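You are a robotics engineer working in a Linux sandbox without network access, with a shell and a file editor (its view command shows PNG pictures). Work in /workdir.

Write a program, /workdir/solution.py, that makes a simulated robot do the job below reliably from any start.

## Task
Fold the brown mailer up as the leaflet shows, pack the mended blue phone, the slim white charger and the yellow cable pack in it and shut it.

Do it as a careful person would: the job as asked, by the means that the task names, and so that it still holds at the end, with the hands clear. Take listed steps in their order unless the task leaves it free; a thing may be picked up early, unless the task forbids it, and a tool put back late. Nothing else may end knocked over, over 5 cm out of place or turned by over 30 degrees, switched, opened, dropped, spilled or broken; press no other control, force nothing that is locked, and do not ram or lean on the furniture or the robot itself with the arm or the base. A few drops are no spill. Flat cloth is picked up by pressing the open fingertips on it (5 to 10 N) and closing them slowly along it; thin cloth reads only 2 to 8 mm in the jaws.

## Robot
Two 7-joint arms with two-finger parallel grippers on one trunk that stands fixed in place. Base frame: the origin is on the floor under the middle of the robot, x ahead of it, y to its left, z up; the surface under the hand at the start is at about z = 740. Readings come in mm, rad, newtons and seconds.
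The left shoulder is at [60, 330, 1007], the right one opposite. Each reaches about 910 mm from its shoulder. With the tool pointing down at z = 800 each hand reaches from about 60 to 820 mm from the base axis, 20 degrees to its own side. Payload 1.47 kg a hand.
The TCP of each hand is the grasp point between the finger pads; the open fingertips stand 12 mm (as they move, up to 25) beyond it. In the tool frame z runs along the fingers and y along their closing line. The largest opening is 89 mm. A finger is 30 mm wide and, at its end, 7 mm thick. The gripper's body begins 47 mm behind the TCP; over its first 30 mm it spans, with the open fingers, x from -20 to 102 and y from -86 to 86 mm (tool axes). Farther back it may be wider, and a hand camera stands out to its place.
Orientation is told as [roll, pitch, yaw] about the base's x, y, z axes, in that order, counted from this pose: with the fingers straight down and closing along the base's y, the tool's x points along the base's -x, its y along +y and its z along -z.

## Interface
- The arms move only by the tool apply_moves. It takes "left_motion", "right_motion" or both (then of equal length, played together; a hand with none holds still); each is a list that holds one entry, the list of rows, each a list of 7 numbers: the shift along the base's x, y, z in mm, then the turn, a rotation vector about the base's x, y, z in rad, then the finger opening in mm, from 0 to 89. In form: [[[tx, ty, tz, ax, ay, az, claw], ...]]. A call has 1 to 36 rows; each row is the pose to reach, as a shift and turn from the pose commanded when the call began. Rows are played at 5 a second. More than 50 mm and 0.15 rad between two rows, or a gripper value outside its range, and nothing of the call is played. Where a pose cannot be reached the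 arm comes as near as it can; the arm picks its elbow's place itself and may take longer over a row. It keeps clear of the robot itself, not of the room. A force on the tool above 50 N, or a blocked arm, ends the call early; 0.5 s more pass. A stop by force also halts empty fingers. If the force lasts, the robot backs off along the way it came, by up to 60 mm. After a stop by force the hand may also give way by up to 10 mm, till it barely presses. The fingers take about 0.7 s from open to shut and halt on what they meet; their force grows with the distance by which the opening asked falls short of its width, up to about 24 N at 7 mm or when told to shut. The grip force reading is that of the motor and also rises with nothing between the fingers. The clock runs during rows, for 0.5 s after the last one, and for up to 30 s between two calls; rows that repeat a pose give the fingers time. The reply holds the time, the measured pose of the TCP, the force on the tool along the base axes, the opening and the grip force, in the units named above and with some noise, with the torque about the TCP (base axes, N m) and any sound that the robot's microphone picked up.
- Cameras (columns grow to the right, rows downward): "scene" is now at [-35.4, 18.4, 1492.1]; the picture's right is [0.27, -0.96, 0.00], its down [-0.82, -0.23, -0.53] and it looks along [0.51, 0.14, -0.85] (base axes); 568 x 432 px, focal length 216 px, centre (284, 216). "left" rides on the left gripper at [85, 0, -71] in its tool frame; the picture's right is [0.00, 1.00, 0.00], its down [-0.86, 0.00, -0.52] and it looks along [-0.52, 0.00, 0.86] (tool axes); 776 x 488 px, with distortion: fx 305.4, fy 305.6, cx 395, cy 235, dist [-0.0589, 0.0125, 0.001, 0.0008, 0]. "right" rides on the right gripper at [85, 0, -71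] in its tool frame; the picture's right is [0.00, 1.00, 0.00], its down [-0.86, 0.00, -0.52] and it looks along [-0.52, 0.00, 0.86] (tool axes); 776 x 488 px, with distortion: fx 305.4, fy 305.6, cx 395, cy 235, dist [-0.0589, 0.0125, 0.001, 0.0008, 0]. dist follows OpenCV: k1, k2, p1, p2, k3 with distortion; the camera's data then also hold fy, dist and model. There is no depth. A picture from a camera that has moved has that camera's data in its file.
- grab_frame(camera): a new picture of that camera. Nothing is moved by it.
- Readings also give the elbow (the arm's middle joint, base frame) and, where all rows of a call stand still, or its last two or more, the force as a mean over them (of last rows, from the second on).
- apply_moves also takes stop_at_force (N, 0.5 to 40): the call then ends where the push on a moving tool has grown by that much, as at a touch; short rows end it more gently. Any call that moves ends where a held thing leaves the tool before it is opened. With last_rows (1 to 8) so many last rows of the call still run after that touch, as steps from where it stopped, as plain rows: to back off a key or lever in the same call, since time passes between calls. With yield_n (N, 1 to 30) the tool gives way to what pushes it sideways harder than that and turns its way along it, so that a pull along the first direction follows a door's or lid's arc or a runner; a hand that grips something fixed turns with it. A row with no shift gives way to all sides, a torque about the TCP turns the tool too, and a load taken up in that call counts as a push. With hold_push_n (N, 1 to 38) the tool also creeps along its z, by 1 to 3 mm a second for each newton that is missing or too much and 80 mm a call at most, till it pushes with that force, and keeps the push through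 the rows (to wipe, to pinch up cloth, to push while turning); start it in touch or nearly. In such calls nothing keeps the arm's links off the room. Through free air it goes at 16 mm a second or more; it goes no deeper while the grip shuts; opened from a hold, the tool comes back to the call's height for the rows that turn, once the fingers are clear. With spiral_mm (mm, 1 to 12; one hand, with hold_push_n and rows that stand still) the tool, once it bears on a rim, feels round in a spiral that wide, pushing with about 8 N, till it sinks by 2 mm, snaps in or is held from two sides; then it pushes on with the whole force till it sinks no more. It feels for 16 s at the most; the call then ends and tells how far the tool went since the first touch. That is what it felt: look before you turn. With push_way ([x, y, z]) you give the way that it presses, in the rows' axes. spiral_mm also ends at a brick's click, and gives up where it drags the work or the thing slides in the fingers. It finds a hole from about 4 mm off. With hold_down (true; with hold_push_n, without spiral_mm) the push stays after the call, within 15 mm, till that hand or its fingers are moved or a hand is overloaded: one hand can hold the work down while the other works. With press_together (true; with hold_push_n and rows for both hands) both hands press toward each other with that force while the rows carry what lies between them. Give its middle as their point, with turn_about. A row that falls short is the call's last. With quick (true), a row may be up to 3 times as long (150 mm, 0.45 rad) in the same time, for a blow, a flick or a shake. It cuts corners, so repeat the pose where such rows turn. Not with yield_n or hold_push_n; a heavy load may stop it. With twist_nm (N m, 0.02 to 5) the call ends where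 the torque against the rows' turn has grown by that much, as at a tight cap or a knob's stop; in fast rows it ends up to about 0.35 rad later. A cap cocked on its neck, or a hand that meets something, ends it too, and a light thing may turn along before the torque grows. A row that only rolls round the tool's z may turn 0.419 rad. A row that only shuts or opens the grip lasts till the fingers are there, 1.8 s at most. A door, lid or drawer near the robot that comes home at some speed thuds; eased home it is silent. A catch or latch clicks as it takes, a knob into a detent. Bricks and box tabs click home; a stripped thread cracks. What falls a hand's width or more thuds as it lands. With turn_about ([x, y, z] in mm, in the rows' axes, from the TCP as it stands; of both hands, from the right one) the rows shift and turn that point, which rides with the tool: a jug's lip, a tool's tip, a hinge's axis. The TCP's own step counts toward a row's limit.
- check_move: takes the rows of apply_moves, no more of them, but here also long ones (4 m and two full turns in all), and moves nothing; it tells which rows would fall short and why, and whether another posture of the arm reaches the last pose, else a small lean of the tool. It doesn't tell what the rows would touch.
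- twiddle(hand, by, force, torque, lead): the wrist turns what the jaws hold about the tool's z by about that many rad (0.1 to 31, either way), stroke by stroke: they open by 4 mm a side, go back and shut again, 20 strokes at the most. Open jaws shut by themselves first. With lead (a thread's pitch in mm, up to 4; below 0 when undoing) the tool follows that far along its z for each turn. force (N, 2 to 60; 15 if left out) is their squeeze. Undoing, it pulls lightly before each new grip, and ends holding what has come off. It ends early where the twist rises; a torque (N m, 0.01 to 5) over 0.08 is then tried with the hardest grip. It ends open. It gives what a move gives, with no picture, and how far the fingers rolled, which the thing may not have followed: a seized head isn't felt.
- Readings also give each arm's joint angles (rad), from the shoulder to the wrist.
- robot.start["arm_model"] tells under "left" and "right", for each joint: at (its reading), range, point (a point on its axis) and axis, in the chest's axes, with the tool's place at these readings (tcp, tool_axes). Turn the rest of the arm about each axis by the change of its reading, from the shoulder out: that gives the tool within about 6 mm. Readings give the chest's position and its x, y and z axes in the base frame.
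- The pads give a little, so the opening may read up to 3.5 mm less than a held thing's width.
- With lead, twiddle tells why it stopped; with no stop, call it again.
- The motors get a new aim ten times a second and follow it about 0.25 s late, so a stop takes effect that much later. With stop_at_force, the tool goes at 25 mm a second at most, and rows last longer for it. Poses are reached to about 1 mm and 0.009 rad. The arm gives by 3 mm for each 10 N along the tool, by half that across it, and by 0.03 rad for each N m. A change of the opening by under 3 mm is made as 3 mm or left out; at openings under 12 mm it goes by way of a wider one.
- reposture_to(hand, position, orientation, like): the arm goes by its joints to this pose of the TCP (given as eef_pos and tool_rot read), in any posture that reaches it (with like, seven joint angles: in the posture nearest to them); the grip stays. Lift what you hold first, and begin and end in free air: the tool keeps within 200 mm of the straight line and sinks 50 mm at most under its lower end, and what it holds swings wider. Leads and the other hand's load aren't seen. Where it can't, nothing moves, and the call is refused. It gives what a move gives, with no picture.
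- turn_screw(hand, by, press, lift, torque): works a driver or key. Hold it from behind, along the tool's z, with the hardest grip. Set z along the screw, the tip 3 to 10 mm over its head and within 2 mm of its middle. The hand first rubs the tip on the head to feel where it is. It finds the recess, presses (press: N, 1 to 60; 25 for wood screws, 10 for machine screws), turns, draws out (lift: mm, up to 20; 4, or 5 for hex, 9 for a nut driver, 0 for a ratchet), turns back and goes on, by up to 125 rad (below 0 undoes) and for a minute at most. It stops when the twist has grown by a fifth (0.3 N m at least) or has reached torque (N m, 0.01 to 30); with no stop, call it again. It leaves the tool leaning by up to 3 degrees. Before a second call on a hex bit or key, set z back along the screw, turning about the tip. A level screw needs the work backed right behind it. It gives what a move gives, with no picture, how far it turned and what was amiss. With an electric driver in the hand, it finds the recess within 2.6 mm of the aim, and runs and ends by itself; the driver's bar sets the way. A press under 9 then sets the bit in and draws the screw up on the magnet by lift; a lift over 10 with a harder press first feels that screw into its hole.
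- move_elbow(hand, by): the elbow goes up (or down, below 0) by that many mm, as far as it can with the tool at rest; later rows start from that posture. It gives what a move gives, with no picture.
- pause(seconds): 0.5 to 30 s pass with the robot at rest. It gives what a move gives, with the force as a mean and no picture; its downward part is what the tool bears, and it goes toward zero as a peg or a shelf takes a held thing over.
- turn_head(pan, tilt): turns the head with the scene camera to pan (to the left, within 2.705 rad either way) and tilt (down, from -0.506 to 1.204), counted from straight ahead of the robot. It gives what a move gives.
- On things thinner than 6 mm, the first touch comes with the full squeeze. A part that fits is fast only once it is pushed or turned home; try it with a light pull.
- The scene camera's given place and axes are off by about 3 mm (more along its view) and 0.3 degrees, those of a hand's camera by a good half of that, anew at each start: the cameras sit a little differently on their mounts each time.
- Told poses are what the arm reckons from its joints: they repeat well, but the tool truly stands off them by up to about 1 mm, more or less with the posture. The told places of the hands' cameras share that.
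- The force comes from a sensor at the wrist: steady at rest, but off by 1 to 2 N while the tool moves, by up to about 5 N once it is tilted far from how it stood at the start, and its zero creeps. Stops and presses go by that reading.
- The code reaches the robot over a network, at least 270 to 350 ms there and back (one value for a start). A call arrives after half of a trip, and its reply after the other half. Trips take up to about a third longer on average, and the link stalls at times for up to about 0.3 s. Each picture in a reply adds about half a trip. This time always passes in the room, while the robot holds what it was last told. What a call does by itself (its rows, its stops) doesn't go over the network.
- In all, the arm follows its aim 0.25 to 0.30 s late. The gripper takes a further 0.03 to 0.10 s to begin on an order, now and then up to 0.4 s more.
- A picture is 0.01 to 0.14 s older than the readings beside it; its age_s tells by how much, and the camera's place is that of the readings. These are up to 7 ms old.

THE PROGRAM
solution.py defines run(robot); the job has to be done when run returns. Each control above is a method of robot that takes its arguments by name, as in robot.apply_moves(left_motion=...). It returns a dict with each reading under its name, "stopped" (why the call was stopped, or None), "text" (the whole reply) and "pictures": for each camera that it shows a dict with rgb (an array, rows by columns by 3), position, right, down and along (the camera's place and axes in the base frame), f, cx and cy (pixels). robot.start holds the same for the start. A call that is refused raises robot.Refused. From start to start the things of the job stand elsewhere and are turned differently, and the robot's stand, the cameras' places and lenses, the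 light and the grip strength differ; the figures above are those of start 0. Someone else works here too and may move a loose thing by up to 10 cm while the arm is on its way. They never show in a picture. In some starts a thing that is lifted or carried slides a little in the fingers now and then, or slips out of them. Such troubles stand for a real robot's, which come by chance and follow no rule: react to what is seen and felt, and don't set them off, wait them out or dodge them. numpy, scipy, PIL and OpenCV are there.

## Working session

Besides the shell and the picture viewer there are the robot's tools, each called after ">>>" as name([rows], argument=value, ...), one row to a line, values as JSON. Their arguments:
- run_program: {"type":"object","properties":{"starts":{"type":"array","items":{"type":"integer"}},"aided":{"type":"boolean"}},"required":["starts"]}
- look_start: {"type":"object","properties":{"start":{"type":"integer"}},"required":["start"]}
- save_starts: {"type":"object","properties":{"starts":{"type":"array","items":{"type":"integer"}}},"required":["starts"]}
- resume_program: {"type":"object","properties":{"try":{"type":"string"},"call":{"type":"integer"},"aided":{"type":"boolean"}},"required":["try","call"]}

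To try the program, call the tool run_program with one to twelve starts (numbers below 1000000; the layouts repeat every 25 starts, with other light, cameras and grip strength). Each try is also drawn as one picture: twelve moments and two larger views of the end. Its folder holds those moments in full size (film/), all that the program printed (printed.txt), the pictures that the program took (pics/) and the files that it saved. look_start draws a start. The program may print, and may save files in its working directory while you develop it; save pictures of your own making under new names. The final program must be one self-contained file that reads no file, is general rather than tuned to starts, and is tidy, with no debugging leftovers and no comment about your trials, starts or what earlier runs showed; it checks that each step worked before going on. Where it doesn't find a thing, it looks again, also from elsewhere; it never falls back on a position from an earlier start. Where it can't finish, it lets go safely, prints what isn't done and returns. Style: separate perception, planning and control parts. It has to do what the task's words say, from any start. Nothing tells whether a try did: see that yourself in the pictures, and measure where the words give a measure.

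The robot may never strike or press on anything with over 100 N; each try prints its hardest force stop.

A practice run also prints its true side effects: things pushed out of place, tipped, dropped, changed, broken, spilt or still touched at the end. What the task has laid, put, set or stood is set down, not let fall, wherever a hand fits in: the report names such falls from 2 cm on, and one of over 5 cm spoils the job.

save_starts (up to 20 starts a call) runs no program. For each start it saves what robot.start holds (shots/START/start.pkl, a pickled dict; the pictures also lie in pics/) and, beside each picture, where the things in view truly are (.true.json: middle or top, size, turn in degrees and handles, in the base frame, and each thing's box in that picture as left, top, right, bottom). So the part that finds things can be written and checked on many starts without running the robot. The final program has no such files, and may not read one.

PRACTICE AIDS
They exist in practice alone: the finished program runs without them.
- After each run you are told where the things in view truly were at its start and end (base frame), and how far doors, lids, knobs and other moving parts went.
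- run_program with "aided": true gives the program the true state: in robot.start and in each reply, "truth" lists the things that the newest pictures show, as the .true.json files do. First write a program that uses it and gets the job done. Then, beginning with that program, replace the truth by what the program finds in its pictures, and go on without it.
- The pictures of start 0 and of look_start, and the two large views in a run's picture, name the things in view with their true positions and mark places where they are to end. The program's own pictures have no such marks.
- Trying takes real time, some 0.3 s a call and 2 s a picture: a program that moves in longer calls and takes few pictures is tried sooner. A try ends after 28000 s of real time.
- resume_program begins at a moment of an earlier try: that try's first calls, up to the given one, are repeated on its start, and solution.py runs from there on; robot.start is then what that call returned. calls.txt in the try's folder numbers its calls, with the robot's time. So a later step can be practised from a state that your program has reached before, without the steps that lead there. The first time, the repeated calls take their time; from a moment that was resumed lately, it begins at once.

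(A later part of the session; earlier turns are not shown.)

```bash
cd /workdir; cat src/5_job.py
```

```text
# ======================================================================== the job

TRIES = 4
SIDE_SHAPES = {'flat': (0, 0, 0), 'pried': (0, 8, 9), 'raised': (50, 12, 9), 'topped': (50, 52, 10),
               'latched': (89.6, 82, 98)}


def side_shape(side, name):
    return {f'{HANDS[side]} {part}': angle for part, angle in zip(('wall', 'rim', 'inner wall'), SIDE_SHAPES[name])}


class Job:
    def __init__(self, robot):
        self.robot, self.hands = robot, Hands(robot)
        self.cameras = {name: Camera() for name in ('scene', *HANDS.values())}
        self.box = {}           # the mailer's place and the angles of its folds
        self.items = {}         # where each item was last seen
        self.holding = None     # the hold that pins the mailer down
        self.carried = None     # the item in the right hand
        self.bench = None       # where both hands reach the mailer well

    @property
    def frame(self):
        return Frame(*(self.box[name] for name in POSE))

    @property
    def plan(self):
        return Plan(self.frame)

    def steps(self):
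        yield 'find the mailer', self.survey
        yield 'raise the back wall', self.raise_back_wall
        yield 'crease the back wall', self.crease_back_wall
        yield 'draw the mailer between the hands', self.draw_by_lid
        yield 'raise the front wall', self.raise_front_wall
        yield 'crease the front wall', self.crease_front_wall
        yield 'fold the left ears in', lambda: self.fold_ears(LEFT, HOLD_NEAR_SIDE)
        yield 'fold the right ears in', lambda: self.fold_ears(RIGHT, HOLD_FLOOR[LEFT])
        yield 'roll the right side in', lambda: self.roll_side(RIGHT)
        yield 'roll the left side in', lambda: self.roll_side(LEFT)
        for item in ITEMS:
            yield f'pack the {item.name}', lambda item=item: self.pack(item)
        yield 'fold the right wing', lambda: self.fold_wing(RIGHT)
        yield 'fold the left wing', lambda: self.fold_wing(LEFT)
        yield 'fold the tuck flap', self.fold_flap
        yield 'shut the lid', self.shut_lid

    def run(self):
        steps = list(self.steps())
        for index, (name, action) in enumerate(steps):
            if not self.attempt(name, action):
                self.give_up()
                print('Not done:', ', '.join(name for name, _ in steps[index:]))
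                return
        print('The mailer is packed and shut.')

    def attempt(self, name, action):
        for _ in range(TRIES):
            try:
                action()
                return True
            except (Trouble, self.robot.Refused) as trouble:
                print(f'Could not {name}: {trouble}')
                self.back_off()
        return False

    # ---- coming and going

    def rise(self, side, **spot):
        """Take a hand to the place of its lookout, as it is turned."""
        yaw = 270 if side == LEFT else 90 if self.hands.reading(side, 'joint angles')[6] > 0.8 else 0
        lookout = self.plan.lookout(self.hands.arms[side], yaw, **spot)
        if length(lookout.p - self.hands.aims[side].p) > 12:
            self.hands.go_freely(side, lookout.p)
        return lookout

    def to_lookout(self, side, **spot):
        lookout = self.rise(side, **spot)
        if length(rotvec(lookout.R @ self.hands.aims[side].R.T)) > 0.3:
            self.hands.reposture(side, lookout)

    def enter(self, side, way, work=(), by_joints=False):
        """Turn a hand at its lookout, with its arm ready for the work, and take it down a way."""
        above = Aim(self.rise(side).p, way[0].R)
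        self.hands.reposture(side, way[0] if by_joints else above, [*way, *work])
        self.hands.move(side, way)

    def hold(self, hold, *folds):
        """Pin the mailer down with one hand, while the other one's camera sees that it is where it was."""
        hands, watcher = self.hands, -hold.side
        if hold != self.holding or hands.force(hold.side)[2] < 0.6 * hold.force:
            self.release()
            self.observe(watcher, *folds)
            way, touch = self.plan.hold(hold)
            self.enter(hold.side, way, [touch], hold.by_joints)
            self.confirm(watcher)
            hands.pin(hold.side, touch, hold.force)
            self.holding = hold
        self.confirm(watcher, *folds)

    def release(self):
        if self.holding:
            hold, self.holding = self.holding, None
            self.hands.unpin(hold.side)
            self.hands.move(hold.side, self.plan.hold(hold)[0][::-1])
            if hold.by_joints:
                self.hands.reposture(hold.side, self.plan.lookout(self.hands.arms[hold.side], 0))
            self.rise(hold.side)

    def back_off(self):
        """Take the hands off the work after a trouble."""
        for side in sorted(HANDS, key=lambda side: bool(self.holding) and self.holding.side == side):
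            try:
                if self.holding and self.holding.side == side:
                    self.release()
                elif self.hands.aims[side].p[2] < TABLE + 270:
                    self.withdraw(side)
            except (Trouble, self.robot.Refused) as trouble:
                print(f'While backing off: {trouble}')

    def withdraw(self, side):
        hands = self.hands
        if hands.aims[side].gap < hands.gap(side) - 1.5 and not (self.carried and side == RIGHT):
            hands.set_gap(side, hands.gap(side) + 16)
        hands.shift(side, -hands.aims[side].R[:, 2] * 60, 15)
        hands.shift(side, W * max(0, TABLE + 270 - hands.aims[side].p[2]), 30)

    def give_up(self):
        """Set down what is carried."""
        if self.carried:
            try:
                aim = around_item(self.carried, self.items[self.carried], 5)._replace(gap=None)
                self.hands.move(RIGHT, [aim.moved(W * 250), aim.moved(W * 50)])
                self.set_down(aim)
            except (Trouble, self.robot.Refused) as trouble:
                print(f'While setting the {self.carried.name} down: {trouble}')

    # ---- looking

    def view(self, name):
        return View(self.hands.picture(name), self.cameras[name])

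    def survey(self):
        """Find the flat mailer and the items, and learn from the mailer how the hands' cameras sit."""
        hands = self.hands
        pictures = {name: hands.picture(name) for name in self.cameras} if self.box else self.robot.start['pictures']
        views = [View(picture, self.cameras[name]) for name, picture in pictures.items()]
        self.box = {**dict.fromkeys(PANELS, 0.0), **search(views, dict(x=480.0, y=150.0, yaw=0.0), 250, 60)}
        views = []
        for side, yaw, u, v in ((RIGHT, 270, 0, 190), (RIGHT, 0, -30, 180),
                                (LEFT, 330, 30, 90), (LEFT, 180, 0, 90), (LEFT, 270, -30, 180)):
            lookout = self.plan.lookout(hands.arms[side], yaw, u, v)
            hands.reposture(side, lookout)
            if hands.aims[side].gap:
                hands.set_gap(side, 0)
            self.cameras[HANDS[side]].mount = np.zeros(6)
            views.append(self.view(HANDS[side]))
        self.box, share = fit(views, search(views, self.box, 100, 20), calibrate=True)
        if share < 0.7:
            raise Trouble('the flat mailer is not seen')
        for item in ITEMS:
            self.items[item] = find_item(views[0], item, self.frame.to_base((60, -380, 0)), 280, 13)
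        self.bench = Frame(max(484.0, self.box['x'] - 76), 290.0, 4.0)

    def observe(self, side, *folds, shapes=({},), **spot):
        """Measure the mailer's place, and the angles of the folds named, from a hand's lookout."""
        if folds:
            shapes = [{folds[0]: float(angle)} for angle in range(0, 110, 6)]
        for wider in (False, True):
            if wider:
                self.release()
                self.to_lookout(-side)
            self.to_lookout(side, **spot)
            views = [self.view(name) for name in (HANDS.values() if wider else [HANDS[side]])]
            start = search(views + [self.view('scene')], self.box, 200, 40) if wider else self.box
            box, share = measure(views, start, shapes, folds or ('lid',))
            if share > 0.5:
                self.box = box
                return
        raise Trouble('the mailer is not seen as it should be')

    def confirm(self, side, *folds, **spot):
        frame, holding = self.frame, self.holding
        self.observe(side, *folds, **spot)
        if frame.offset(self.frame) > 8 or holding != self.holding:
            raise Trouble('the mailer has moved')

    def expect(self, side, fold, least):
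        self.observe(side, fold)
        if self.box[fold] < least:
            raise Trouble(f'the {fold} stands at {self.box[fold]:.0f} degrees')

    # ---- moving the mailer

    def draw_by_lid(self):
        """Slide the mailer to the bench by its upright lid, unless it is there."""
        if self.frame.offset(self.bench) < 25:
            return
        hands = self.hands
        self.release()
        self.observe(LEFT)
        way, grip = self.plan.flap_grip(self.box['back wall'] + 0.7 * self.box['lid'])
        self.to_lookout(RIGHT)
        self.enter(LEFT, way[:2])
        self.confirm(RIGHT)
        self.rise(RIGHT, v=260)
        hands.move(LEFT, way[2:] + [grip, STILL, STILL])
        if not 1.5 < hands.gap(LEFT) < 6:
            raise Trouble('the lid is not in the jaws')
        hands.move(LEFT, self.plan.drag(hands.aims[LEFT], self.bench))
        self.arrive(LEFT, 70, 55)

    def draw_by_wall(self):
        """Slide the mailer to the bench by its finished right side, unless it is there."""
        if self.frame.offset(self.bench) < 25:
            return
        hands = self.hands
        self.release()
        self.observe(LEFT)
        self.enter(RIGHT, [self.plan.astride(RIGHT, 100, 32)])
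        self.confirm(LEFT)
        if hands.move(RIGHT, [self.plan.astride(RIGHT, 30, 32).by(5)], stop_at_force=6):
            raise Trouble('the fingers met the rim')
        hands.set_gap(RIGHT, 0)
        if not 6 < hands.gap(RIGHT) < 13:
            raise Trouble('the side wall is not in the jaws')
        hands.move(RIGHT, self.plan.drag(hands.aims[RIGHT], self.bench))
        self.arrive(RIGHT, 32, 80)

    def arrive(self, side, gap, lift):
        self.box.update(x=self.bench.x, y=self.bench.y, yaw=self.bench.yaw)
        self.hands.set_gap(side, gap)
        self.hands.shift(side, W * lift, 20)
        self.rise(side)
        self.observe(LEFT)
        if self.frame.offset(self.bench) >= 25:
            raise Trouble('the mailer did not come along')

    # ---- folding

    def raise_wall(self, wall, hold, runs, falls_to, over):
        self.hold(hold, wall)
        angle = self.box[wall]
        if angle < 32:
            pry, lift = runs(self.plan, max(angle, falls_to))
            self.enter(LEFT, [pry.start.moved(pry.outward * 10 + W * 130)], over(self.plan))
            if angle < 0.7 * falls_to:
                self.hands.pry(LEFT, pry)
            self.hands.lift(LEFT, lift)
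            self.hands.move(LEFT, over(self.plan))
            self.expect(LEFT, wall, 32)

    def raise_back_wall(self):
        self.raise_wall('back wall', HOLD_UNDER_LID, Plan.back_wall_runs, 8, Plan.back_wall_over)

    def raise_front_wall(self):
        self.draw_by_lid()
        self.raise_wall('front wall', HOLD_MIDDLE, Plan.front_wall_runs, 16, Plan.front_wall_over)

    def crease_wall(self, wall, hold, path, outward, force):
        """Bend a wall so far over that it springs back to upright."""
        self.hold(hold, wall)
        there, away = path(self.plan, self.box[wall])
        self.enter(LEFT, there)
        self.hands.push(LEFT, force, self.frame.R @ (-0.5 * outward - 0.87 * W), 16)
        self.hands.wait(8)
        self.hands.move(LEFT, away)
        self.box.update({f'{name} {wall.split()[0]} ear': -12.0 for name in HANDS.values()})
        self.expect(LEFT, wall, 79)

    def crease_back_wall(self):
        self.crease_wall('back wall', HOLD_FAR_SIDE, Plan.back_wall_crease, U, 16)

    def crease_front_wall(self):
        self.draw_by_lid()
        self.crease_wall('front wall', HOLD_NEAR_SIDE, Plan.front_wall_crease, -U, 18)

    def fold_ears(self, side, hold):
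        self.draw_by_lid()
        self.hold(hold)
        for end, wall in ((-1, 'front'), (1, 'back')):
            there, away = self.plan.ear(side, end)
            if end < 0:
                self.enter(side, there[:1], there)
            self.hands.move(side, there[1:])
            self.hands.wait(4)
            self.hands.move(side, away)
            self.box.update({f'{HANDS[side]} {wall} ear': 90.0, f'{wall} wall': 80.0})
        self.confirm(side)

    def roll_side(self, side):
        """Raise a side wall, and roll its inner wall over the ears until the tabs latch in the floor."""
        hands, wall = self.hands, f'{HANDS[side]} wall'
        shapes = [side_shape(side, name) for name in SIDE_SHAPES]
        (self.draw_by_lid if side == RIGHT else self.draw_by_wall)()
        self.hold(HOLD_FLOOR[-side])
        if side == RIGHT:
            self.enter(side, self.plan.walls_upright(side))
            self.box.update({'front wall': 88.0, 'back wall': 88.0})
        self.observe(side, shapes=shapes)
        plan = self.plan
        if self.box[wall] < 30:
            self.raise_side(side)
        else:
            self.enter(side, [plan.pad(side, 230, 160, 0, 30)], plan.side_roll(side))
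        self.box.update(side_shape(side, 'topped'))
        there, presses, away = plan.side_top(side)
        hands.move(side, there)
        hands.move(side, [hands.preloaded(side, aim, W * force).by(2) for aim, force in presses] + [STILL] * 6)
        hands.move(side, away)
        latched = self.latch(side)
        self.observe(side, shapes=shapes)
        if not latched or self.box[wall] < 80:
            raise Trouble('the tabs did not latch')
        self.bench = Frame(480.0, 175.0, -24.0)

    def raise_side(self, side):
        hands, plan = self.hands, self.plan
        pry, lift = plan.side_runs(side, 16)
        self.enter(side, [pry.start.moved(pry.outward * 10 + W * 100)], plan.side_roll(side))
        hands.pry(side, pry)
        hands.lift(side, lift)
        hands.move(side, plan.side_grip(side))
        if not 1.5 < hands.gap(side) < 6:
            raise Trouble('the inner wall is not in the jaws')
        depth = 22.0
        for angles in ((10, 20, 30), (40, 50, 60), (70, 80, 86)):
            hands.move(side, [plan.side_raised(side, angle, depth).by(6) for angle in angles])
            if angles[-1] > 50:
                depth += np.clip((-hands.force(side) @ hands.aims[side].R[:, 2] - 2) * 0.4, -3, 3)
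        hands.wait(3)
        self.box.update(side_shape(side, 'raised'))
        hands.move(side, [plan.side_raised(side, angle, depth).by(12) for angle in (76, 66, 56, 50)]
                   + [Aim(gap=40), STILL, plan.pad(side, 200, 130, 40, 32).by(12)])

    def latch(self, side):
        hands, plan = self.hands, self.plan
        hands.clicked = False
        hands.move(side, plan.side_roll(side))
        home = plan.astride(side, 25, 0)
        for force in (18, 26, 34, 42):
            hands.move(side, [hands.preloaded(side, home, W * force).by(2)] + [STILL] * 3)
            if hands.clicked:
                break
        hands.move(side, [home.moved(W).by(3)])
        hands.set_gap(side, 30)
        hands.move(side, [plan.astride(side, 100, 30), plan.pad(side, 190, 150, 30, 0)])
        return hands.clicked

    # ---- packing

    def pack(self, item):
        self.release()
        if not self.carried:
            self.draw_by_wall()
            self.to_lookout(LEFT, v=230)
            place = self.locate(item)
            if self.is_inside(place):
                return
            self.pick(item, place)
        self.put(item)

    def is_inside(self, place):
        u, v, _ = self.frame.to_local(place.origin)
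        return abs(u) < 45 and abs(v) < 75

    def locate(self, item):
        """Look for an item from above: where it was last seen, then from higher up and from elsewhere."""
        hands, last = self.hands, self.items.get(item)
        spots = [(last.origin + W * height, grip_yaw(last)) for height in (170, 300) if last]
        spots += [(self.frame.to_base((u, v, 300)), 270) for u, v in ((0, -200), (150, -380), (-50, -380), (-30, -60))]
        for spot, yaw in spots:
            aim = overhead(hands.arms[RIGHT], spot, yaw, 89)
            hands.shift(RIGHT, W * max(0, TABLE + 190 - hands.aims[RIGHT].p[2]))
            hands.reposture(RIGHT, aim)
            hands.move(RIGHT, [Aim(gap=89)])
            place = find_item(self.view('right'), item, spot, 0.8 * (spot[2] - TABLE), 13)
            if place:
                self.items[item] = place
                return place
        raise Trouble(f'the {item.name} is not seen')

    def pick(self, item, place):
        hands = self.hands
        hands.move(RIGHT, [around_item(item, place, 130), around_item(item, place, 50)])
        seen = find_item(self.view('right'), item, place.origin, 20, 13)
        if not seen or length(seen.origin - place.origin) > 10:
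            raise Trouble(f'the {item.name} has moved')
        self.items[item] = seen = Frame(seen.x, seen.y, place.yaw + wrap(seen.yaw - place.yaw, 180) / 2)
        hands.move(RIGHT, [around_item(item, seen, 32)])
        if hands.touch(RIGHT, around_item(item, seen, 4), 12) > 6:
            raise Trouble(f'a finger met the top of the {item.name}')
        hands.shift(RIGHT, W * 6)
        hands.set_gap(RIGHT, 0)
        if abs(hands.gap(RIGHT) - item.width) > 5:
            raise Trouble(f'the {item.name} is not in the jaws')
        self.carried = item
        self.carry([hands.aims[RIGHT].moved(W * 90).by(25)])

    def carry(self, way, **options):
        try:
            return self.hands.move(RIGHT, way, carrying=True, **options)
        finally:
            if self.hands.gap(RIGHT) < 10:
                x, y, _ = self.hands.pose(RIGHT).p
                self.items[self.carried], self.carried = Frame(x, y, 90.0), None
                raise Trouble('the item slipped out of the fingers')

    def put(self, item):
        self.observe(LEFT, v=230)
        way = self.plan.into_box(item, 5)
        self.carry(way[:1])
        self.confirm(LEFT, v=230)
        way = self.plan.into_box(item, 5)
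        self.carry(way[1:3])
        self.set_down(way[3].moved(-W * 22))
        self.hands.move(RIGHT, [self.plan.tip((item.place[0] - 15, item.place[1], 150), way[3].R, item.width + 9)])
        self.items[item] = Frame(*way[3].p[:2], 90.0)
        place = find_item(self.view('right'), item, way[3].p, 40, item.place[2] + 12)
        self.hands.move(RIGHT, [self.plan.tip((-30, -200, 170), way[3].R, 89)])
        if not place or not self.is_inside(place):
            raise Trouble(f'the {item.name} is not seen in the mailer')

    def set_down(self, aim):
        if not self.carry([aim.moved(W * 22).by(4), aim.moved(W * 4).by(4), aim.moved(-W * 24).by(1)], stop_at_force=3):
            raise Trouble('nothing bears the item')
        self.hands.set_gap(RIGHT, self.hands.gap(RIGHT) + 9)
        self.carried = None
        self.hands.shift(RIGHT, W * 25, 10)

    # ---- shutting

    def fold_wing(self, side):
        wing = f'{HANDS[side]} wing'
        self.draw_by_wall()
        self.hold(HOLD_RIM[-side], wing)
        there, away = self.plan.wing(side)
        self.enter(side, there)
        self.hands.wait(3)
        self.hands.move(side, away)
        self.expect(side, wing, 78)

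    def fold_flap(self):
        hands = self.hands
        self.draw_by_wall()
        self.hold(HOLD_RIM[RIGHT], 'flap')
        plan, start = self.plan, self.box['flap']
        over = [plan.flap_pinch(0, angle).by(8) for angle in np.linspace(start, 100, 11)[1:]]
        self.enter(LEFT, [plan.flap_pinch(0, start, 70, 90), plan.flap_pinch(0, start, 70).by(15)], over)
        hands.set_gap(LEFT, 0)
        if not 1.5 < hands.gap(LEFT) < 6:
            raise Trouble('the flap is not in the jaws')
        hands.move(LEFT, over + [STILL] * 3 + [plan.flap_pinch(0, angle).by(15) for angle in (85, 70, 55)])
        hands.set_gap(LEFT, 30)
        hands.move(LEFT, [plan.flap_pinch(0, 55, 30, 70).by(15)])
        self.expect(LEFT, 'flap', 38)

    def shut_lid(self):
        hands = self.hands
        self.draw_by_wall()
        self.hold(HOLD_RIM[RIGHT], 'lid')
        plan = self.plan
        tuck, rest = plan.lid_shut(max(0.0, self.box['lid'] + self.box['back wall'] - 90))
        self.enter(LEFT, tuck)
        self.release()
        hands.move(LEFT, rest + [plan.over_lid(110).by(15), STILL, STILL, plan.over_lid(68).by(3)])
        hands.push(LEFT, 10, -W, 8)
        hands.wait(2)
        hands.unpin(LEFT)
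        hands.move(LEFT, [plan.over_lid(150)])
        self.box.update(lid=91.0, flap=90.0)
        self.to_lookout(LEFT)
        hands.wait(5)
        self.expect(LEFT, 'lid', 86)


def run(robot):
    Job(robot).run()
```

```bash
cd /workdir; ls runs/063_start0 runs/063_start0/pics | head -120 | tr '\n' ' '; wc runs/063_start0/log.txt; sed -n 1,215p runs/063_start0/log.txt | cut -c1-190
```

```text
runs/063_start0: calls.txt film film.png log.txt obs.pkl pics printed.txt solution.py state_0.pkl state_103.pkl state_12.pkl state_121.pkl state_133.pkl state_156.pkl state_197.pkl state_257.pkl state_282.pkl state_303.pkl state_324.pkl state_343.pkl state_363.pkl state_373.pkl state_388.pkl state_41.pkl state_410.pkl state_432.pkl state_60.pkl state_75.pkl  runs/063_start0/pics: 000_left.json 000_left.png 000_right.json 000_right.png 000_scene.json 000_scene.png 004_right.json 004_right.png 007_right.json 007_right.png 011_left.json 011_left.png 014_left.json 014_left.png 016_left.json 016_left.png 017_left.json 017_left.png 021_left.json 021_left.png 026_left.json 026_left.png 056_left.json 056_left.png 061_left.json 061_left.png 065_left.json 065_left.png 070_left.json 070_left.png 083_left.json 083_left.png 087_left.json 087_left.png 092_right.json 092_right.png 100_left.json 100_left.png 102_left.json 102_left.png 107_left.json 107_left.png 112_left.json 112_left.png 134_left.json 134_left.png 138_left.json 138_left.png 142_left.json 142_left.png 146_left.json 146_left.png 155_left.json 155_left.png 156_left.json 156_left.png 169_left.json 169_left.png 174_right.json 174_right.png 178_right.json 178_right.png 182_right.json 182_right.png 195_right.json 195_right.png 196_right.json 196_right.png 203_right.json 203_right.png 241_right.json 241_right.png 245_left.json 245_left.png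 248_left.json 248_left.png 258_left.json 258_left.png 259_left.json 259_left.png 262_left.json 262_left.png 266_left.json 266_left.png 267_left.json 267_left.png 305_left.json 305_left.png 314_right.json   460  4436 29831 runs/063_start0/log.txt
== find the mailer (call 0)
#1 5s reposture<survey<logged r -0,-190,272 F 0,-0,0 g89  @423,274,-17.7 q[ 0.9  0.2  0.1  1.7 -0.   1.3 -0.3]
#2 7s set_gap<survey<logged r -0,-190,260 F 0,-0,0 g0  
#4 10s reposture<survey<logged r -30,-180,260 F -0,0,0 g0  q[ 0.9  0.2  0.1  1.7 -0.   1.3 -1.8]
#6 17s reposture<survey<logged l 30,90,273 F -0,-0,0 g89  q[ 0.  -0.2 -0.1  2.1 -0.   1.3  2.3]
#7 19s set_gap<survey<logged l 30,90,260 F -0,0,-0 g0  
#9 24s reposture<survey<logged l 0,90,260 F -0,-0,0 g0  q[-0.  -0.3 -0.   2.2 -0.   1.3 -0.4]
#11 27s reposture<survey<logged l -30,180,260 F -0,-0,0 g0  q[-0.3 -0.2 -0.   2.1 -0.   1.2  1. ]
ITEM BAD 12 charger [ 3.4 -6.8] 1 true [491.0, -106.0, 754.0] 0
ITEM  12 cable pack [ 0.4 -3.8] 1 true [406.0, -95.0, 754.0] 0
ITEM BAD 12 phone [-16.6  10.2] -24 true [585.0, -119.0, 754.0] 0
CAL [[1.03, 0.32, -1.08, -0.12, 0.07, -0.01], [-0.65, -0.97, 0.18, 0.07, -0.04, -0.08]] err [ 0.1 -0.7  0.2] [3, 5, 8, 10, 12]
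== raise the back wall (call 12)
OBS  13 err [0.2 0.2 0.2] share 0.95 bw=0(-0)
#14 32s reposture<enter<hold r -35,-120,110 F 2,4,-0 g0  q[ 1.5  0.3 -0.4  2.5  0.2 -0.4 -1.4]
#15 34s enter<hold<raise_wall r -35,-54,34 F 2,4,-0 g0  
OBS  16 err [0.1 0.  0.1] share 0.96 lid=0(-0)
#17 38s touch<pin<hold r -35,-55,7 F 2,4,1 g0  
#18 41s pin<hold<raise_wall r -35,-55,6 F 3,4,30 g0  
#19 42s push<pin<hold r -35,-55,6 F 2,4,31 g0  
OBS  20 err [0.2 0.1 0.1] share 0.95 bw=0(-0)
#21 45s reposture<enter<raise_wall l -32,180,261 F -0,-0,-1 g0  q[-0.3 -0.2  0.   2.1 -0.   1.3  1.3]
#22 48s enter<raise_wall<raise_back_wall l 202,109,134 F -0,0,-0 g80  
#23 50s pry<raise_wall<raise_back_wall l 202,106,18 F -0,-0,0 g80  
#24 53s touch<pry<raise_wall l 203,107,3 F -1,0,1 g80  
#25 54s pry<raise_wall<raise_back_wall l 204,108,3 F -0,0,3 g80  
#26 56s pry<raise_wall<raise_back_wall l 198,106,3 F 2,1,4 g81  
#27 58s follow<pry<raise_wall l 191,104,2 F 7,1,1 g82  
#28 61s follow<pry<raise_wall l 187,105,37 F 7,3,0 g82 bw=7 lid=7 llw=3 
#29 64s follow<pry<raise_wall l 175,104,71 F 6,3,0 g82 bw=15 lid=13 
#30 67s follow<pry<raise_wall l 159,104,101 F 5,3,1 g82 bw=25 
#31 69s follow<pry<raise_wall l 138,104,126 F 5,2,2 g82 bw=36 
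#32 72s pry<raise_wall<raise_back_wall l 158,110,130 F -0,-0,-0 g80 bw=9 lid=-2 llw=1 
#33 74s lift<raise_wall<raise_back_wall l 194,116,19 F 0,-0,0 g80  
#34 77s follow<lift<raise_wall l 190,115,20 F 5,1,0 g82  
#35 80s follow<lift<raise_wall l 180,116,57 F 4,0,1 g81 bw=20 lid=3 
#36 82s follow<lift<raise_wall l 162,116,92 F 3,1,1 g81 bw=30 lid=7 
#37 85s follow<lift<raise_wall l 136,116,121 F 3,0,1 g81 bw=41 lid=10 
#38 93s raise_wall<raise_back_wall<logged l 124,117,134 F -0,-0,-0 g80 bw=52 lid=1 
#39 95s raise_wall<raise_back_wall<logged l 149,169,199 F -0,0,-0 g80 bw=46 
#40 97s go_freely<rise<to_lookout l -32,180,269 F 0,0,-0 g80  
OBS  41 err [-0.1 -0.   0. ] share 0.76 bw=46(46)
== crease the back wall (call 41)
#42 100s unpin<release<hold r -33,-53,20 F 2,4,-0 g0  
#43 102s release<hold<crease_wall r -34,-118,113 F 2,4,-0 g0  
#44 105s reposture<release<hold r -30,-181,260 F -0,0,-0 g0  q[ 1.   0.2  0.   1.7  0.   1.3 -1.8]
OBS  45 err [-0.2 -0.6 -0.2] share 0.83 bw=46(46)
#46 110s reposture<enter<hold r -30,-174,260 F 1,1,-0 g0  q[ 1.  -0.  -0.   2.   0.1  0.9  1.2]
#47 112s enter<hold<crease_wall r 0,-200,30 F 1,1,0 g0  
OBS  48 err [ 0.  -0.2  0.2] share 0.83 lid=0(1)
#49 117s touch<pin<hold r -0,-200,4 F 1,1,1 g0  
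#50 119s pin<hold<crease_wall r -0,-200,3 F 0,2,28 g0  
#51 121s push<pin<hold r -0,-200,3 F -0,0,30 g0  
OBS  52 err [-0.  -0.2  0.2] share 0.83 bw=46(46)
#53 123s reposture<enter<crease_wall l -29,180,269 F -1,-0,0 g80  q[-0.3 -0.3 -0.1  2.2  0.   1.2  0.9]
#54 131s enter<crease_wall<crease_back_wall l 2,70,95 F 0,1,1 g0 bw=122 lid=6 @422,275,-17.0 
#55 135s enter<crease_wall<crease_back_wall l 32,-30,38 F 1,-2,2 g0 bw=134 lid=1 
#56 139s push<crease_wall<crease_back_wall l 27,-30,29 F 2,-2,16 g0 bw=144 rbe=-17 lbe=-17 
#58 154s crease_wall<crease_back_wall<logged l 121,184,170 F -1,0,0 g0 bw=88 rbe=-13 lbe=-13 
#59 156s go_freely<rise<to_lookout l -28,179,260 F -1,-0,-0 g0  
OBS  60 err [ 0.2 -0.4 -0. ] share 0.86 bw=88(88)
== draw the mailer between the hands (call 60)
#61 159s unpin<release<draw_by_lid r -1,-200,15 F 1,1,0 g0  
#62 161s release<draw_by_lid<logged r 0,-200,80 F 1,1,-0 g0  
#63 162s go_freely<rise<release r -30,-173,261 F 1,1,-0 g0  
OBS  64 err [ 0.6 -0.2 -0.1] share 0.84 lid=0(2)
#65 166s reposture<to_lookout<draw_by_lid r -30,-180,260 F -0,0,0 g0  q[ 1.   0.2  0.   1.7 -0.   1.3  2.7]
#66 167s reposture<enter<draw_by_lid l -31,181,260 F -1,-1,0 g0  q[-0.3 -0.2 -0.   2.1 -0.   1.3  1. ]
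#67 169s enter<draw_by_lid<logged l 67,1,265 F -1,1,0 g80  
OBS  68 err [ 1.5 -1.7 -0.1] share 0.86 lid=1(2)
#69 171s go_freely<rise<draw_by_lid r -19,-257,259 F -0,0,-0 g0  
#70 173s draw_by_lid<logged l 66,2,215 F -1,-0,0 g3  
#71 176s draw_by_lid<logged l 114,60,214 F -1,0,0 g3 bw=84 @472,291,4.2 
#72 178s set_gap<arrive<draw_by_lid l 67,2,220 F -1,-0,0 g70  
#73 180s arrive<draw_by_lid<logged l 67,2,276 F -0,0,0 g70  
#74 181s go_freely<rise<arrive l -31,180,266 F -1,0,0 g70  
OBS  75 err [-0.6  0.2 -0. ] share 0.80 lid=-5(1)
== raise the front wall (call 75)
#76 183s go_freely<rise<to_lookout l -31,180,265 F -1,0,0 g70  
OBS  77 err [-0.6  0.2 -0.1] share 0.77 fw=-1(0)
#78 186s go_freely<rise<enter r -31,-180,259 F -0,-0,-0 g0  
#79 193s reposture<enter<hold r -30,-168,263 F 1,1,0 g0  q[ 0.6  0.1  0.1  1.8  0.5  0.9 -2.7]
#80 195s enter<hold<raise_wall r 12,-0,32 F 1,1,0 g0  
OBS  81 err [-0.1 -0.  -0.2] share 0.69 lid=-5(1)
#82 200s touch<pin<hold r 12,0,5 F 2,1,1 g0  
#83 203s pin<hold<raise_wall r 12,-0,4 F 1,1,28 g0  
#84 204s push<pin<hold r 12,-0,3 F 0,-0,30 g0  
OBS  85 err [-0.3  0.2 -0.2] share 0.67 fw=-1(0)
#86 207s reposture<enter<raise_wall l -29,180,267 F -1,0,0 g70  q[-0.4 -0.4 -0.   2.3  0.   1.1  1.3]
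#87 208s enter<raise_wall<raise_front_wall l -107,65,133 F -0,1,-0 g60  
#88 211s pry<raise_wall<raise_front_wall l -106,66,19 F -0,0,0 g60  
#89 213s touch<pry<raise_wall l -107,65,4 F -0,0,0 g60  
#90 214s pry<raise_wall<raise_front_wall l -106,65,3 F -3,1,7 g61  
#91 216s pry<raise_wall<raise_front_wall l -100,65,4 F -3,0,4 g61  
#92 219s follow<pry<raise_wall l -95,65,3 F -9,2,8 g63  
#93 221s follow<pry<raise_wall l -93,65,16 F -9,-0,-2 g62 fw=11 
#94 223s follow<pry<raise_wall l -87,65,32 F -11,1,-0 g62 fw=26 
#95 225s follow<pry<raise_wall l -75,65,48 F -11,2,4 g63 fw=44 
#96 226s pry<raise_wall<raise_front_wall l -96,65,56 F -0,0,-0 g60 fw=17 
#97 229s lift<raise_wall<raise_front_wall l -98,65,11 F -1,0,-0 g60  
#98 232s follow<lift<raise_wall l -90,65,8 F -6,2,1 g62  
#99 234s follow<lift<raise_wall l -82,65,27 F -7,0,0 g62 fw=35 
#100 237s follow<lift<raise_wall l -67,65,42 F -7,0,1 g62 fw=54 
#101 243s raise_wall<raise_front_wall<logged l -115,65,86 F 0,0,0 g60 fw=49 
#102 245s go_freely<rise<to_lookout l -28,181,264 F -0,0,1 g60  
OBS  103 err [ 0.1 -0.4  0.2] share 0.67 fw=46(49)
== crease the front wall (call 103)
#104 249s unpin<release<hold r 11,-2,15 F 1,1,0 g0  
#105 251s release<hold<crease_wall r 5,-60,131 F 2,1,0 g0  
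#106 253s go_freely<rise<release r -30,-166,262 F 2,1,0 g0  
OBS  107 err [-0.   0.1 -0.2] share 0.72 fw=47(49)
#108 256s reposture<enter<hold r -30,-168,263 F 1,1,0 g0  q[ 0.1  0.2  0.7  1.9  0.4  0.8 -2.7]
#109 258s enter<hold<crease_wall r 13,-134,31 F 2,1,0 g0  
OBS  110 err [-0.4  0.1  0. ] share 0.77 lid=-7(1)
#111 263s touch<pin<hold r 12,-135,5 F 2,1,1 g0  
#112 266s pin<hold<crease_wall r 12,-135,3 F 2,1,31 g0  
#113 267s push<pin<hold r 12,-135,3 F 1,0,35 g0  
OBS  114 err [-0.6  0.1  0. ] share 0.78 fw=47(49)
#115 269s reposture<enter<crease_wall l -28,180,264 F -1,0,0 g60  q[-0.2 -0.3 -0.1  2.2 -0.   1.2  1.3]
#116 277s enter<crease_wall<crease_front_wall l -32,-40,38 F -4,1,2 g0 fw=133 
#117 281s push<crease_wall<crease_front_wall l -24,-40,29 F -9,1,13 g0 fw=145 rfe=-19 lfe=-19 
#119 296s crease_wall<crease_front_wall<logged l -101,130,110 F -1,0,0 g0 fw=88 rfe=-12 lfe=-12 
#120 298s go_freely<rise<to_lookout l -28,179,259 F -1,0,1 g0  
OBS  121 err [0.2 0.1 0.2] share 0.67 fw=85(88)
== fold the left ears in (call 121)
OBS  122 err [0.7 0.3 0.3] share 0.69 lid=-6(1)
#123 303s reposture<enter<fold_ears l -30,161,269 F -1,1,-0 g0  q[-0.6  0.1 -0.1  1.9  0.7  1.8  2.4]
#124 305s enter<fold_ears<logged l -16,219,84 F -1,1,0 g0  @473,290,4.0 
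#125 313s fold_ears<logged l -31,67,20 F -1,1,0 g0 fw=82 lfe=154 
#127 320s fold_ears<logged l -16,188,40 F -1,1,-0 g0 lfe=89 
#128 328s fold_ears<logged l 31,68,19 F -2,2,1 g0 bw=80 lbe=154 
#130 335s fold_ears<logged l 16,190,40 F -1,1,0 g0 lbe=90 
#131 338s go_freely<rise<to_lookout l -30,162,268 F -1,1,-0 g0  
#132 341s reposture<to_lookout<observe l -29,180,259 F -0,0,-0 g0  q[-0.4 -0.3  0.   2.2  0.   1.3  1.3]
OBS  133 err [-0.1  0.1  0. ] share 0.84 lid=-0(1)
== fold the right ears in (call 133)
#134 344s unpin<release<hold r 12,-136,14 F 2,1,0 g0  
#135 346s release<hold<fold_ears r 13,-150,80 F 2,1,0 g0  
#136 348s go_freely<rise<release r -30,-168,264 F 2,1,0 g0  
#137 350s reposture<to_lookout<observe r -30,-179,259 F -0,0,0 g0  q[ 0.8  0.4  0.   1.4 -0.   1.4 -2.4]
OBS  138 err [-1.  -0.3 -0.3] share 0.80 lid=-2(1)
#139 353s reposture<enter<hold l -30,175,260 F -0,0,0 g0  q[-0.4 -0.2 -0.1  2.1  0.2  1.3  1.2]
#140 355s enter<hold<fold_ears l -2,42,30 F -1,0,0 g0  
OBS  141 err [-0.5 -0.2  0. ] share 0.78 lid=-1(1)
#142 359s touch<pin<hold l -2,42,6 F -1,0,1 g0  
#143 361s pin<hold<fold_ears l -2,42,5 F -1,1,28 g0  
#144 363s push<pin<hold l -2,42,5 F -2,-1,31 g0  
OBS  145 err [-0.5 -0.2  0. ] share 0.72 lid=-1(1)
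#146 370s reposture<enter<fold_ears r -30,-162,268 F 3,2,0 g0  q[ 0.7  0.1 -0.1  2.   1.1  0.8  2.7]
#147 372s enter<fold_ears<logged r -16,-220,84 F 3,2,0 g0  
#148 380s fold_ears<logged r -31,-67,20 F 3,1,0 g0 rfe=156 
#150 387s fold_ears<logged r -17,-189,39 F 3,2,0 g0 rfe=90 
#151 395s fold_ears<logged r 30,-67,20 F 2,1,0 g0 rbe=152 
#153 403s fold_ears<logged r 16,-189,39 F 3,2,0 g0 rbe=88 
#154 406s go_freely<rise<to_lookout r -30,-161,268 F 3,2,0 g0  
#155 409s reposture<to_lookout<observe r -30,-180,261 F -0,0,-0 g0  q[ 0.8  0.4 -0.   1.3  0.   1.4  2.3]
OBS  156 err [ 1.  -1.2 -0.1] share 0.72 lid=-0(1)
== roll the right side in (call 156)
OBS  157 err [ 1.1 -1.1 -0.1] share 0.73 lid=-1(1)
#158 413s reposture<enter<roll_side r -30,-162,269 F 3,2,0 g0  q[0.6 0.1 0.  2.  1.1 0.8 2.7]
#159 421s enter<roll_side<logged r 67,-119,131 F 5,1,0 g0 bw=92 fw=88 rlw=7 
#160 425s enter<roll_side<logged r 0,-200,170 F 3,2,0 g0 bw=88 rlw=1 
#161 426s go_freely<rise<to_lookout r -30,-162,269 F 3,2,0 g0  
#162 429s reposture<to_lookout<observe r -29,-180,259 F 0,-0,0 g0  q[ 0.8  0.4  0.   1.3 -0.   1.4  2.3]
OBS  163 err [ 0.  -1.1  0.1] share 0.82 row=0(0) lid=1(2)
#164 436s reposture<enter<raise_side r -29,-178,260 F -0,0,0 g0  q[ 0.1  0.5  1.   1.4 -0.4  1.4 -2.1]
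#165 437s enter<raise_side<roll_side r 1,-222,102 F 0,0,0 g50  
#166 439s pry<raise_side<roll_side r 0,-223,17 F 0,0,-0 g50  
#167 442s touch<pry<raise_side r 0,-223,2 F 0,0,0 g50  
#168 443s pry<raise_side<roll_side r 1,-223,2 F -0,0,4 g51  
#169 444s pry<raise_side<roll_side r 0,-217,2 F 0,-2,2 g51  
#170 447s follow<pry<raise_side r 0,-210,2 F -2,-7,3 g52  
#171 449s follow<pry<raise_side r 1,-208,21 F -1,-8,1 g52 row=2 riw=7 rwt=7 
#172 452s follow<pry<raise_side r 0,-199,40 F -1,-6,2 g52 row=0 riw=15 rwt=21 
#173 454s follow<pry<raise_side r 1,-183,57 F -1,-5,3 g52 rwt=38 
#174 456s pry<raise_side<roll_side r -0,-205,64 F 0,0,0 g50 riw=2 rwt=13 
#175 459s lift<raise_side<roll_side r -0,-213,11 F 0,0,0 g50  
#176 461s follow<lift<raise_side r 1,-208,8 F -1,-4,1 g51  
#177 463s follow<lift<raise_side r 0,-198,30 F -1,-4,2 g51 riw=9 rwt=26 
#178 466s follow<lift<raise_side r 1,-183,47 F 1,-3,2 g51 riw=15 rwt=38 
#179 469s raise_side<roll_side<logged r 1,-185,35 F 3,6,1 g3 row=10 riw=13 rwt=30 
#180 471s raise_side<roll_side<logged r 1,-178,55 F 2,2,-2 g3 row=28 riw=5 rwt=21 
#181 473s raise_side<roll_side<logged r 1,-149,83 F 1,-1,0 g3 row=58 riw=-2 rwt=9 
#182 476s raise_side<roll_side<logged r 0,-109,96 F 2,-2,1 g3 row=83 
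#184 484s raise_side<roll_side<logged r -0,-200,130 F 2,1,0 g40 riw=2 rwt=13 
#185 491s roll_side<logged r 1,-97,79 F 0,-2,3 g0 row=90 riw=10 rwt=36 
#186 496s roll_side<logged r 1,-97,67 F -0,-2,22 g0 row=87 riw=4 rwt=97 
#187 501s roll_side<logged r 0,-210,130 F 2,1,0 g0 rwt=54 
#188 509s latch<roll_side<logged r 0,-86,24 F -0,1,2 g36 row=90 riw=48 rwt=100 
#189 512s latch<roll_side<logged r -2,-99,22 F 1,6,-9 g10 riw=110 rwt=70 
#190 516s latch<roll_side<logged r -2,-100,20 F -2,3,12 g10  
#191 518s latch<roll_side<logged r -2,-100,20 F -1,4,18 g10 riw=108 rwt=73 
#192 520s latch<roll_side<logged r -2,-100,19 F -1,2,26 g10 riw=100 rwt=80 heard: click, click 
#193 523s latch<roll_side<logged r -1,-100,20 F -0,6,-8 g10  
#194 526s set_gap<latch<roll_side r -1,-100,19 F -0,-0,-0 g30  
#195 528s latch<roll_side<logged r 2,-190,154 F -0,-0,-0 g30  
#196 530s go_freely<rise<to_lookout r -30,-181,261 F -0,-0,-0 g30  
OBS  197 err [0.3 0.2 0.4] share 0.76 row=90(90) lid=-0(1)
== roll the left side in (call 197)
#198 533s unpin<release<draw_by_wall l -5,41,16 F -1,-0,0 g0  @472,289,3.2 
#199 534s release<draw_by_wall<roll_side l -3,60,110 F 0,0,0 g0  
#200 536s go_freely<rise<release l -30,175,260 F -0,0,0 g0  
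OBS  201 err [-2.   0.1  0. ] share 0.94 lid=-0(1)
#202 540s reposture<enter<draw_by_wall r -30,-180,260 F -0,-0,-0 g30  q[ 0.8  0.4  0.   1.4 -0.   1.4 -2.3]
#203 542s enter<draw_by_wall<roll_side r 0,-100,101 F -0,-0,-0 g30  
OBS  204 err [-1.6 -0.4 -0.4] share 0.92 lid=-0(1)
#205 547s draw_by_wall<roll_side<logged r 0,-100,30 F -0,-0,-0 g30  
#206 549s set_gap<draw_by_wall<roll_side r 0,-100,30 F -1,0,-0 g10  
#207 553s draw_by_wall<roll_side<logged r -41,-203,30 F 0,0,1 g10  @482,175,-23.7 
#208 554s set_gap<arrive<draw_by_wall r -0,-100,30 F -0,-0,-0 g32 riw=98 
#209 556s arrive<draw_by_wall<roll_side r -0,-100,110 F -0,-0,-0 g32  
#210 558s go_freely<rise<arrive r -30,-180,259 F 0,0,-1 g32  
#211 560s go_freely<rise<to_lookout l -29,176,260 F -0,-0,0 g0  
#212 561s reposture<to_lookout<observe l -31,180,260 F -0,-0,0 g0  q[-0.2 -0.   0.1  1.9  0.   1.3  1.1]
OBS  213 err [-0.5 -0.3  0.1] share 0.86 lid=0(1)
```

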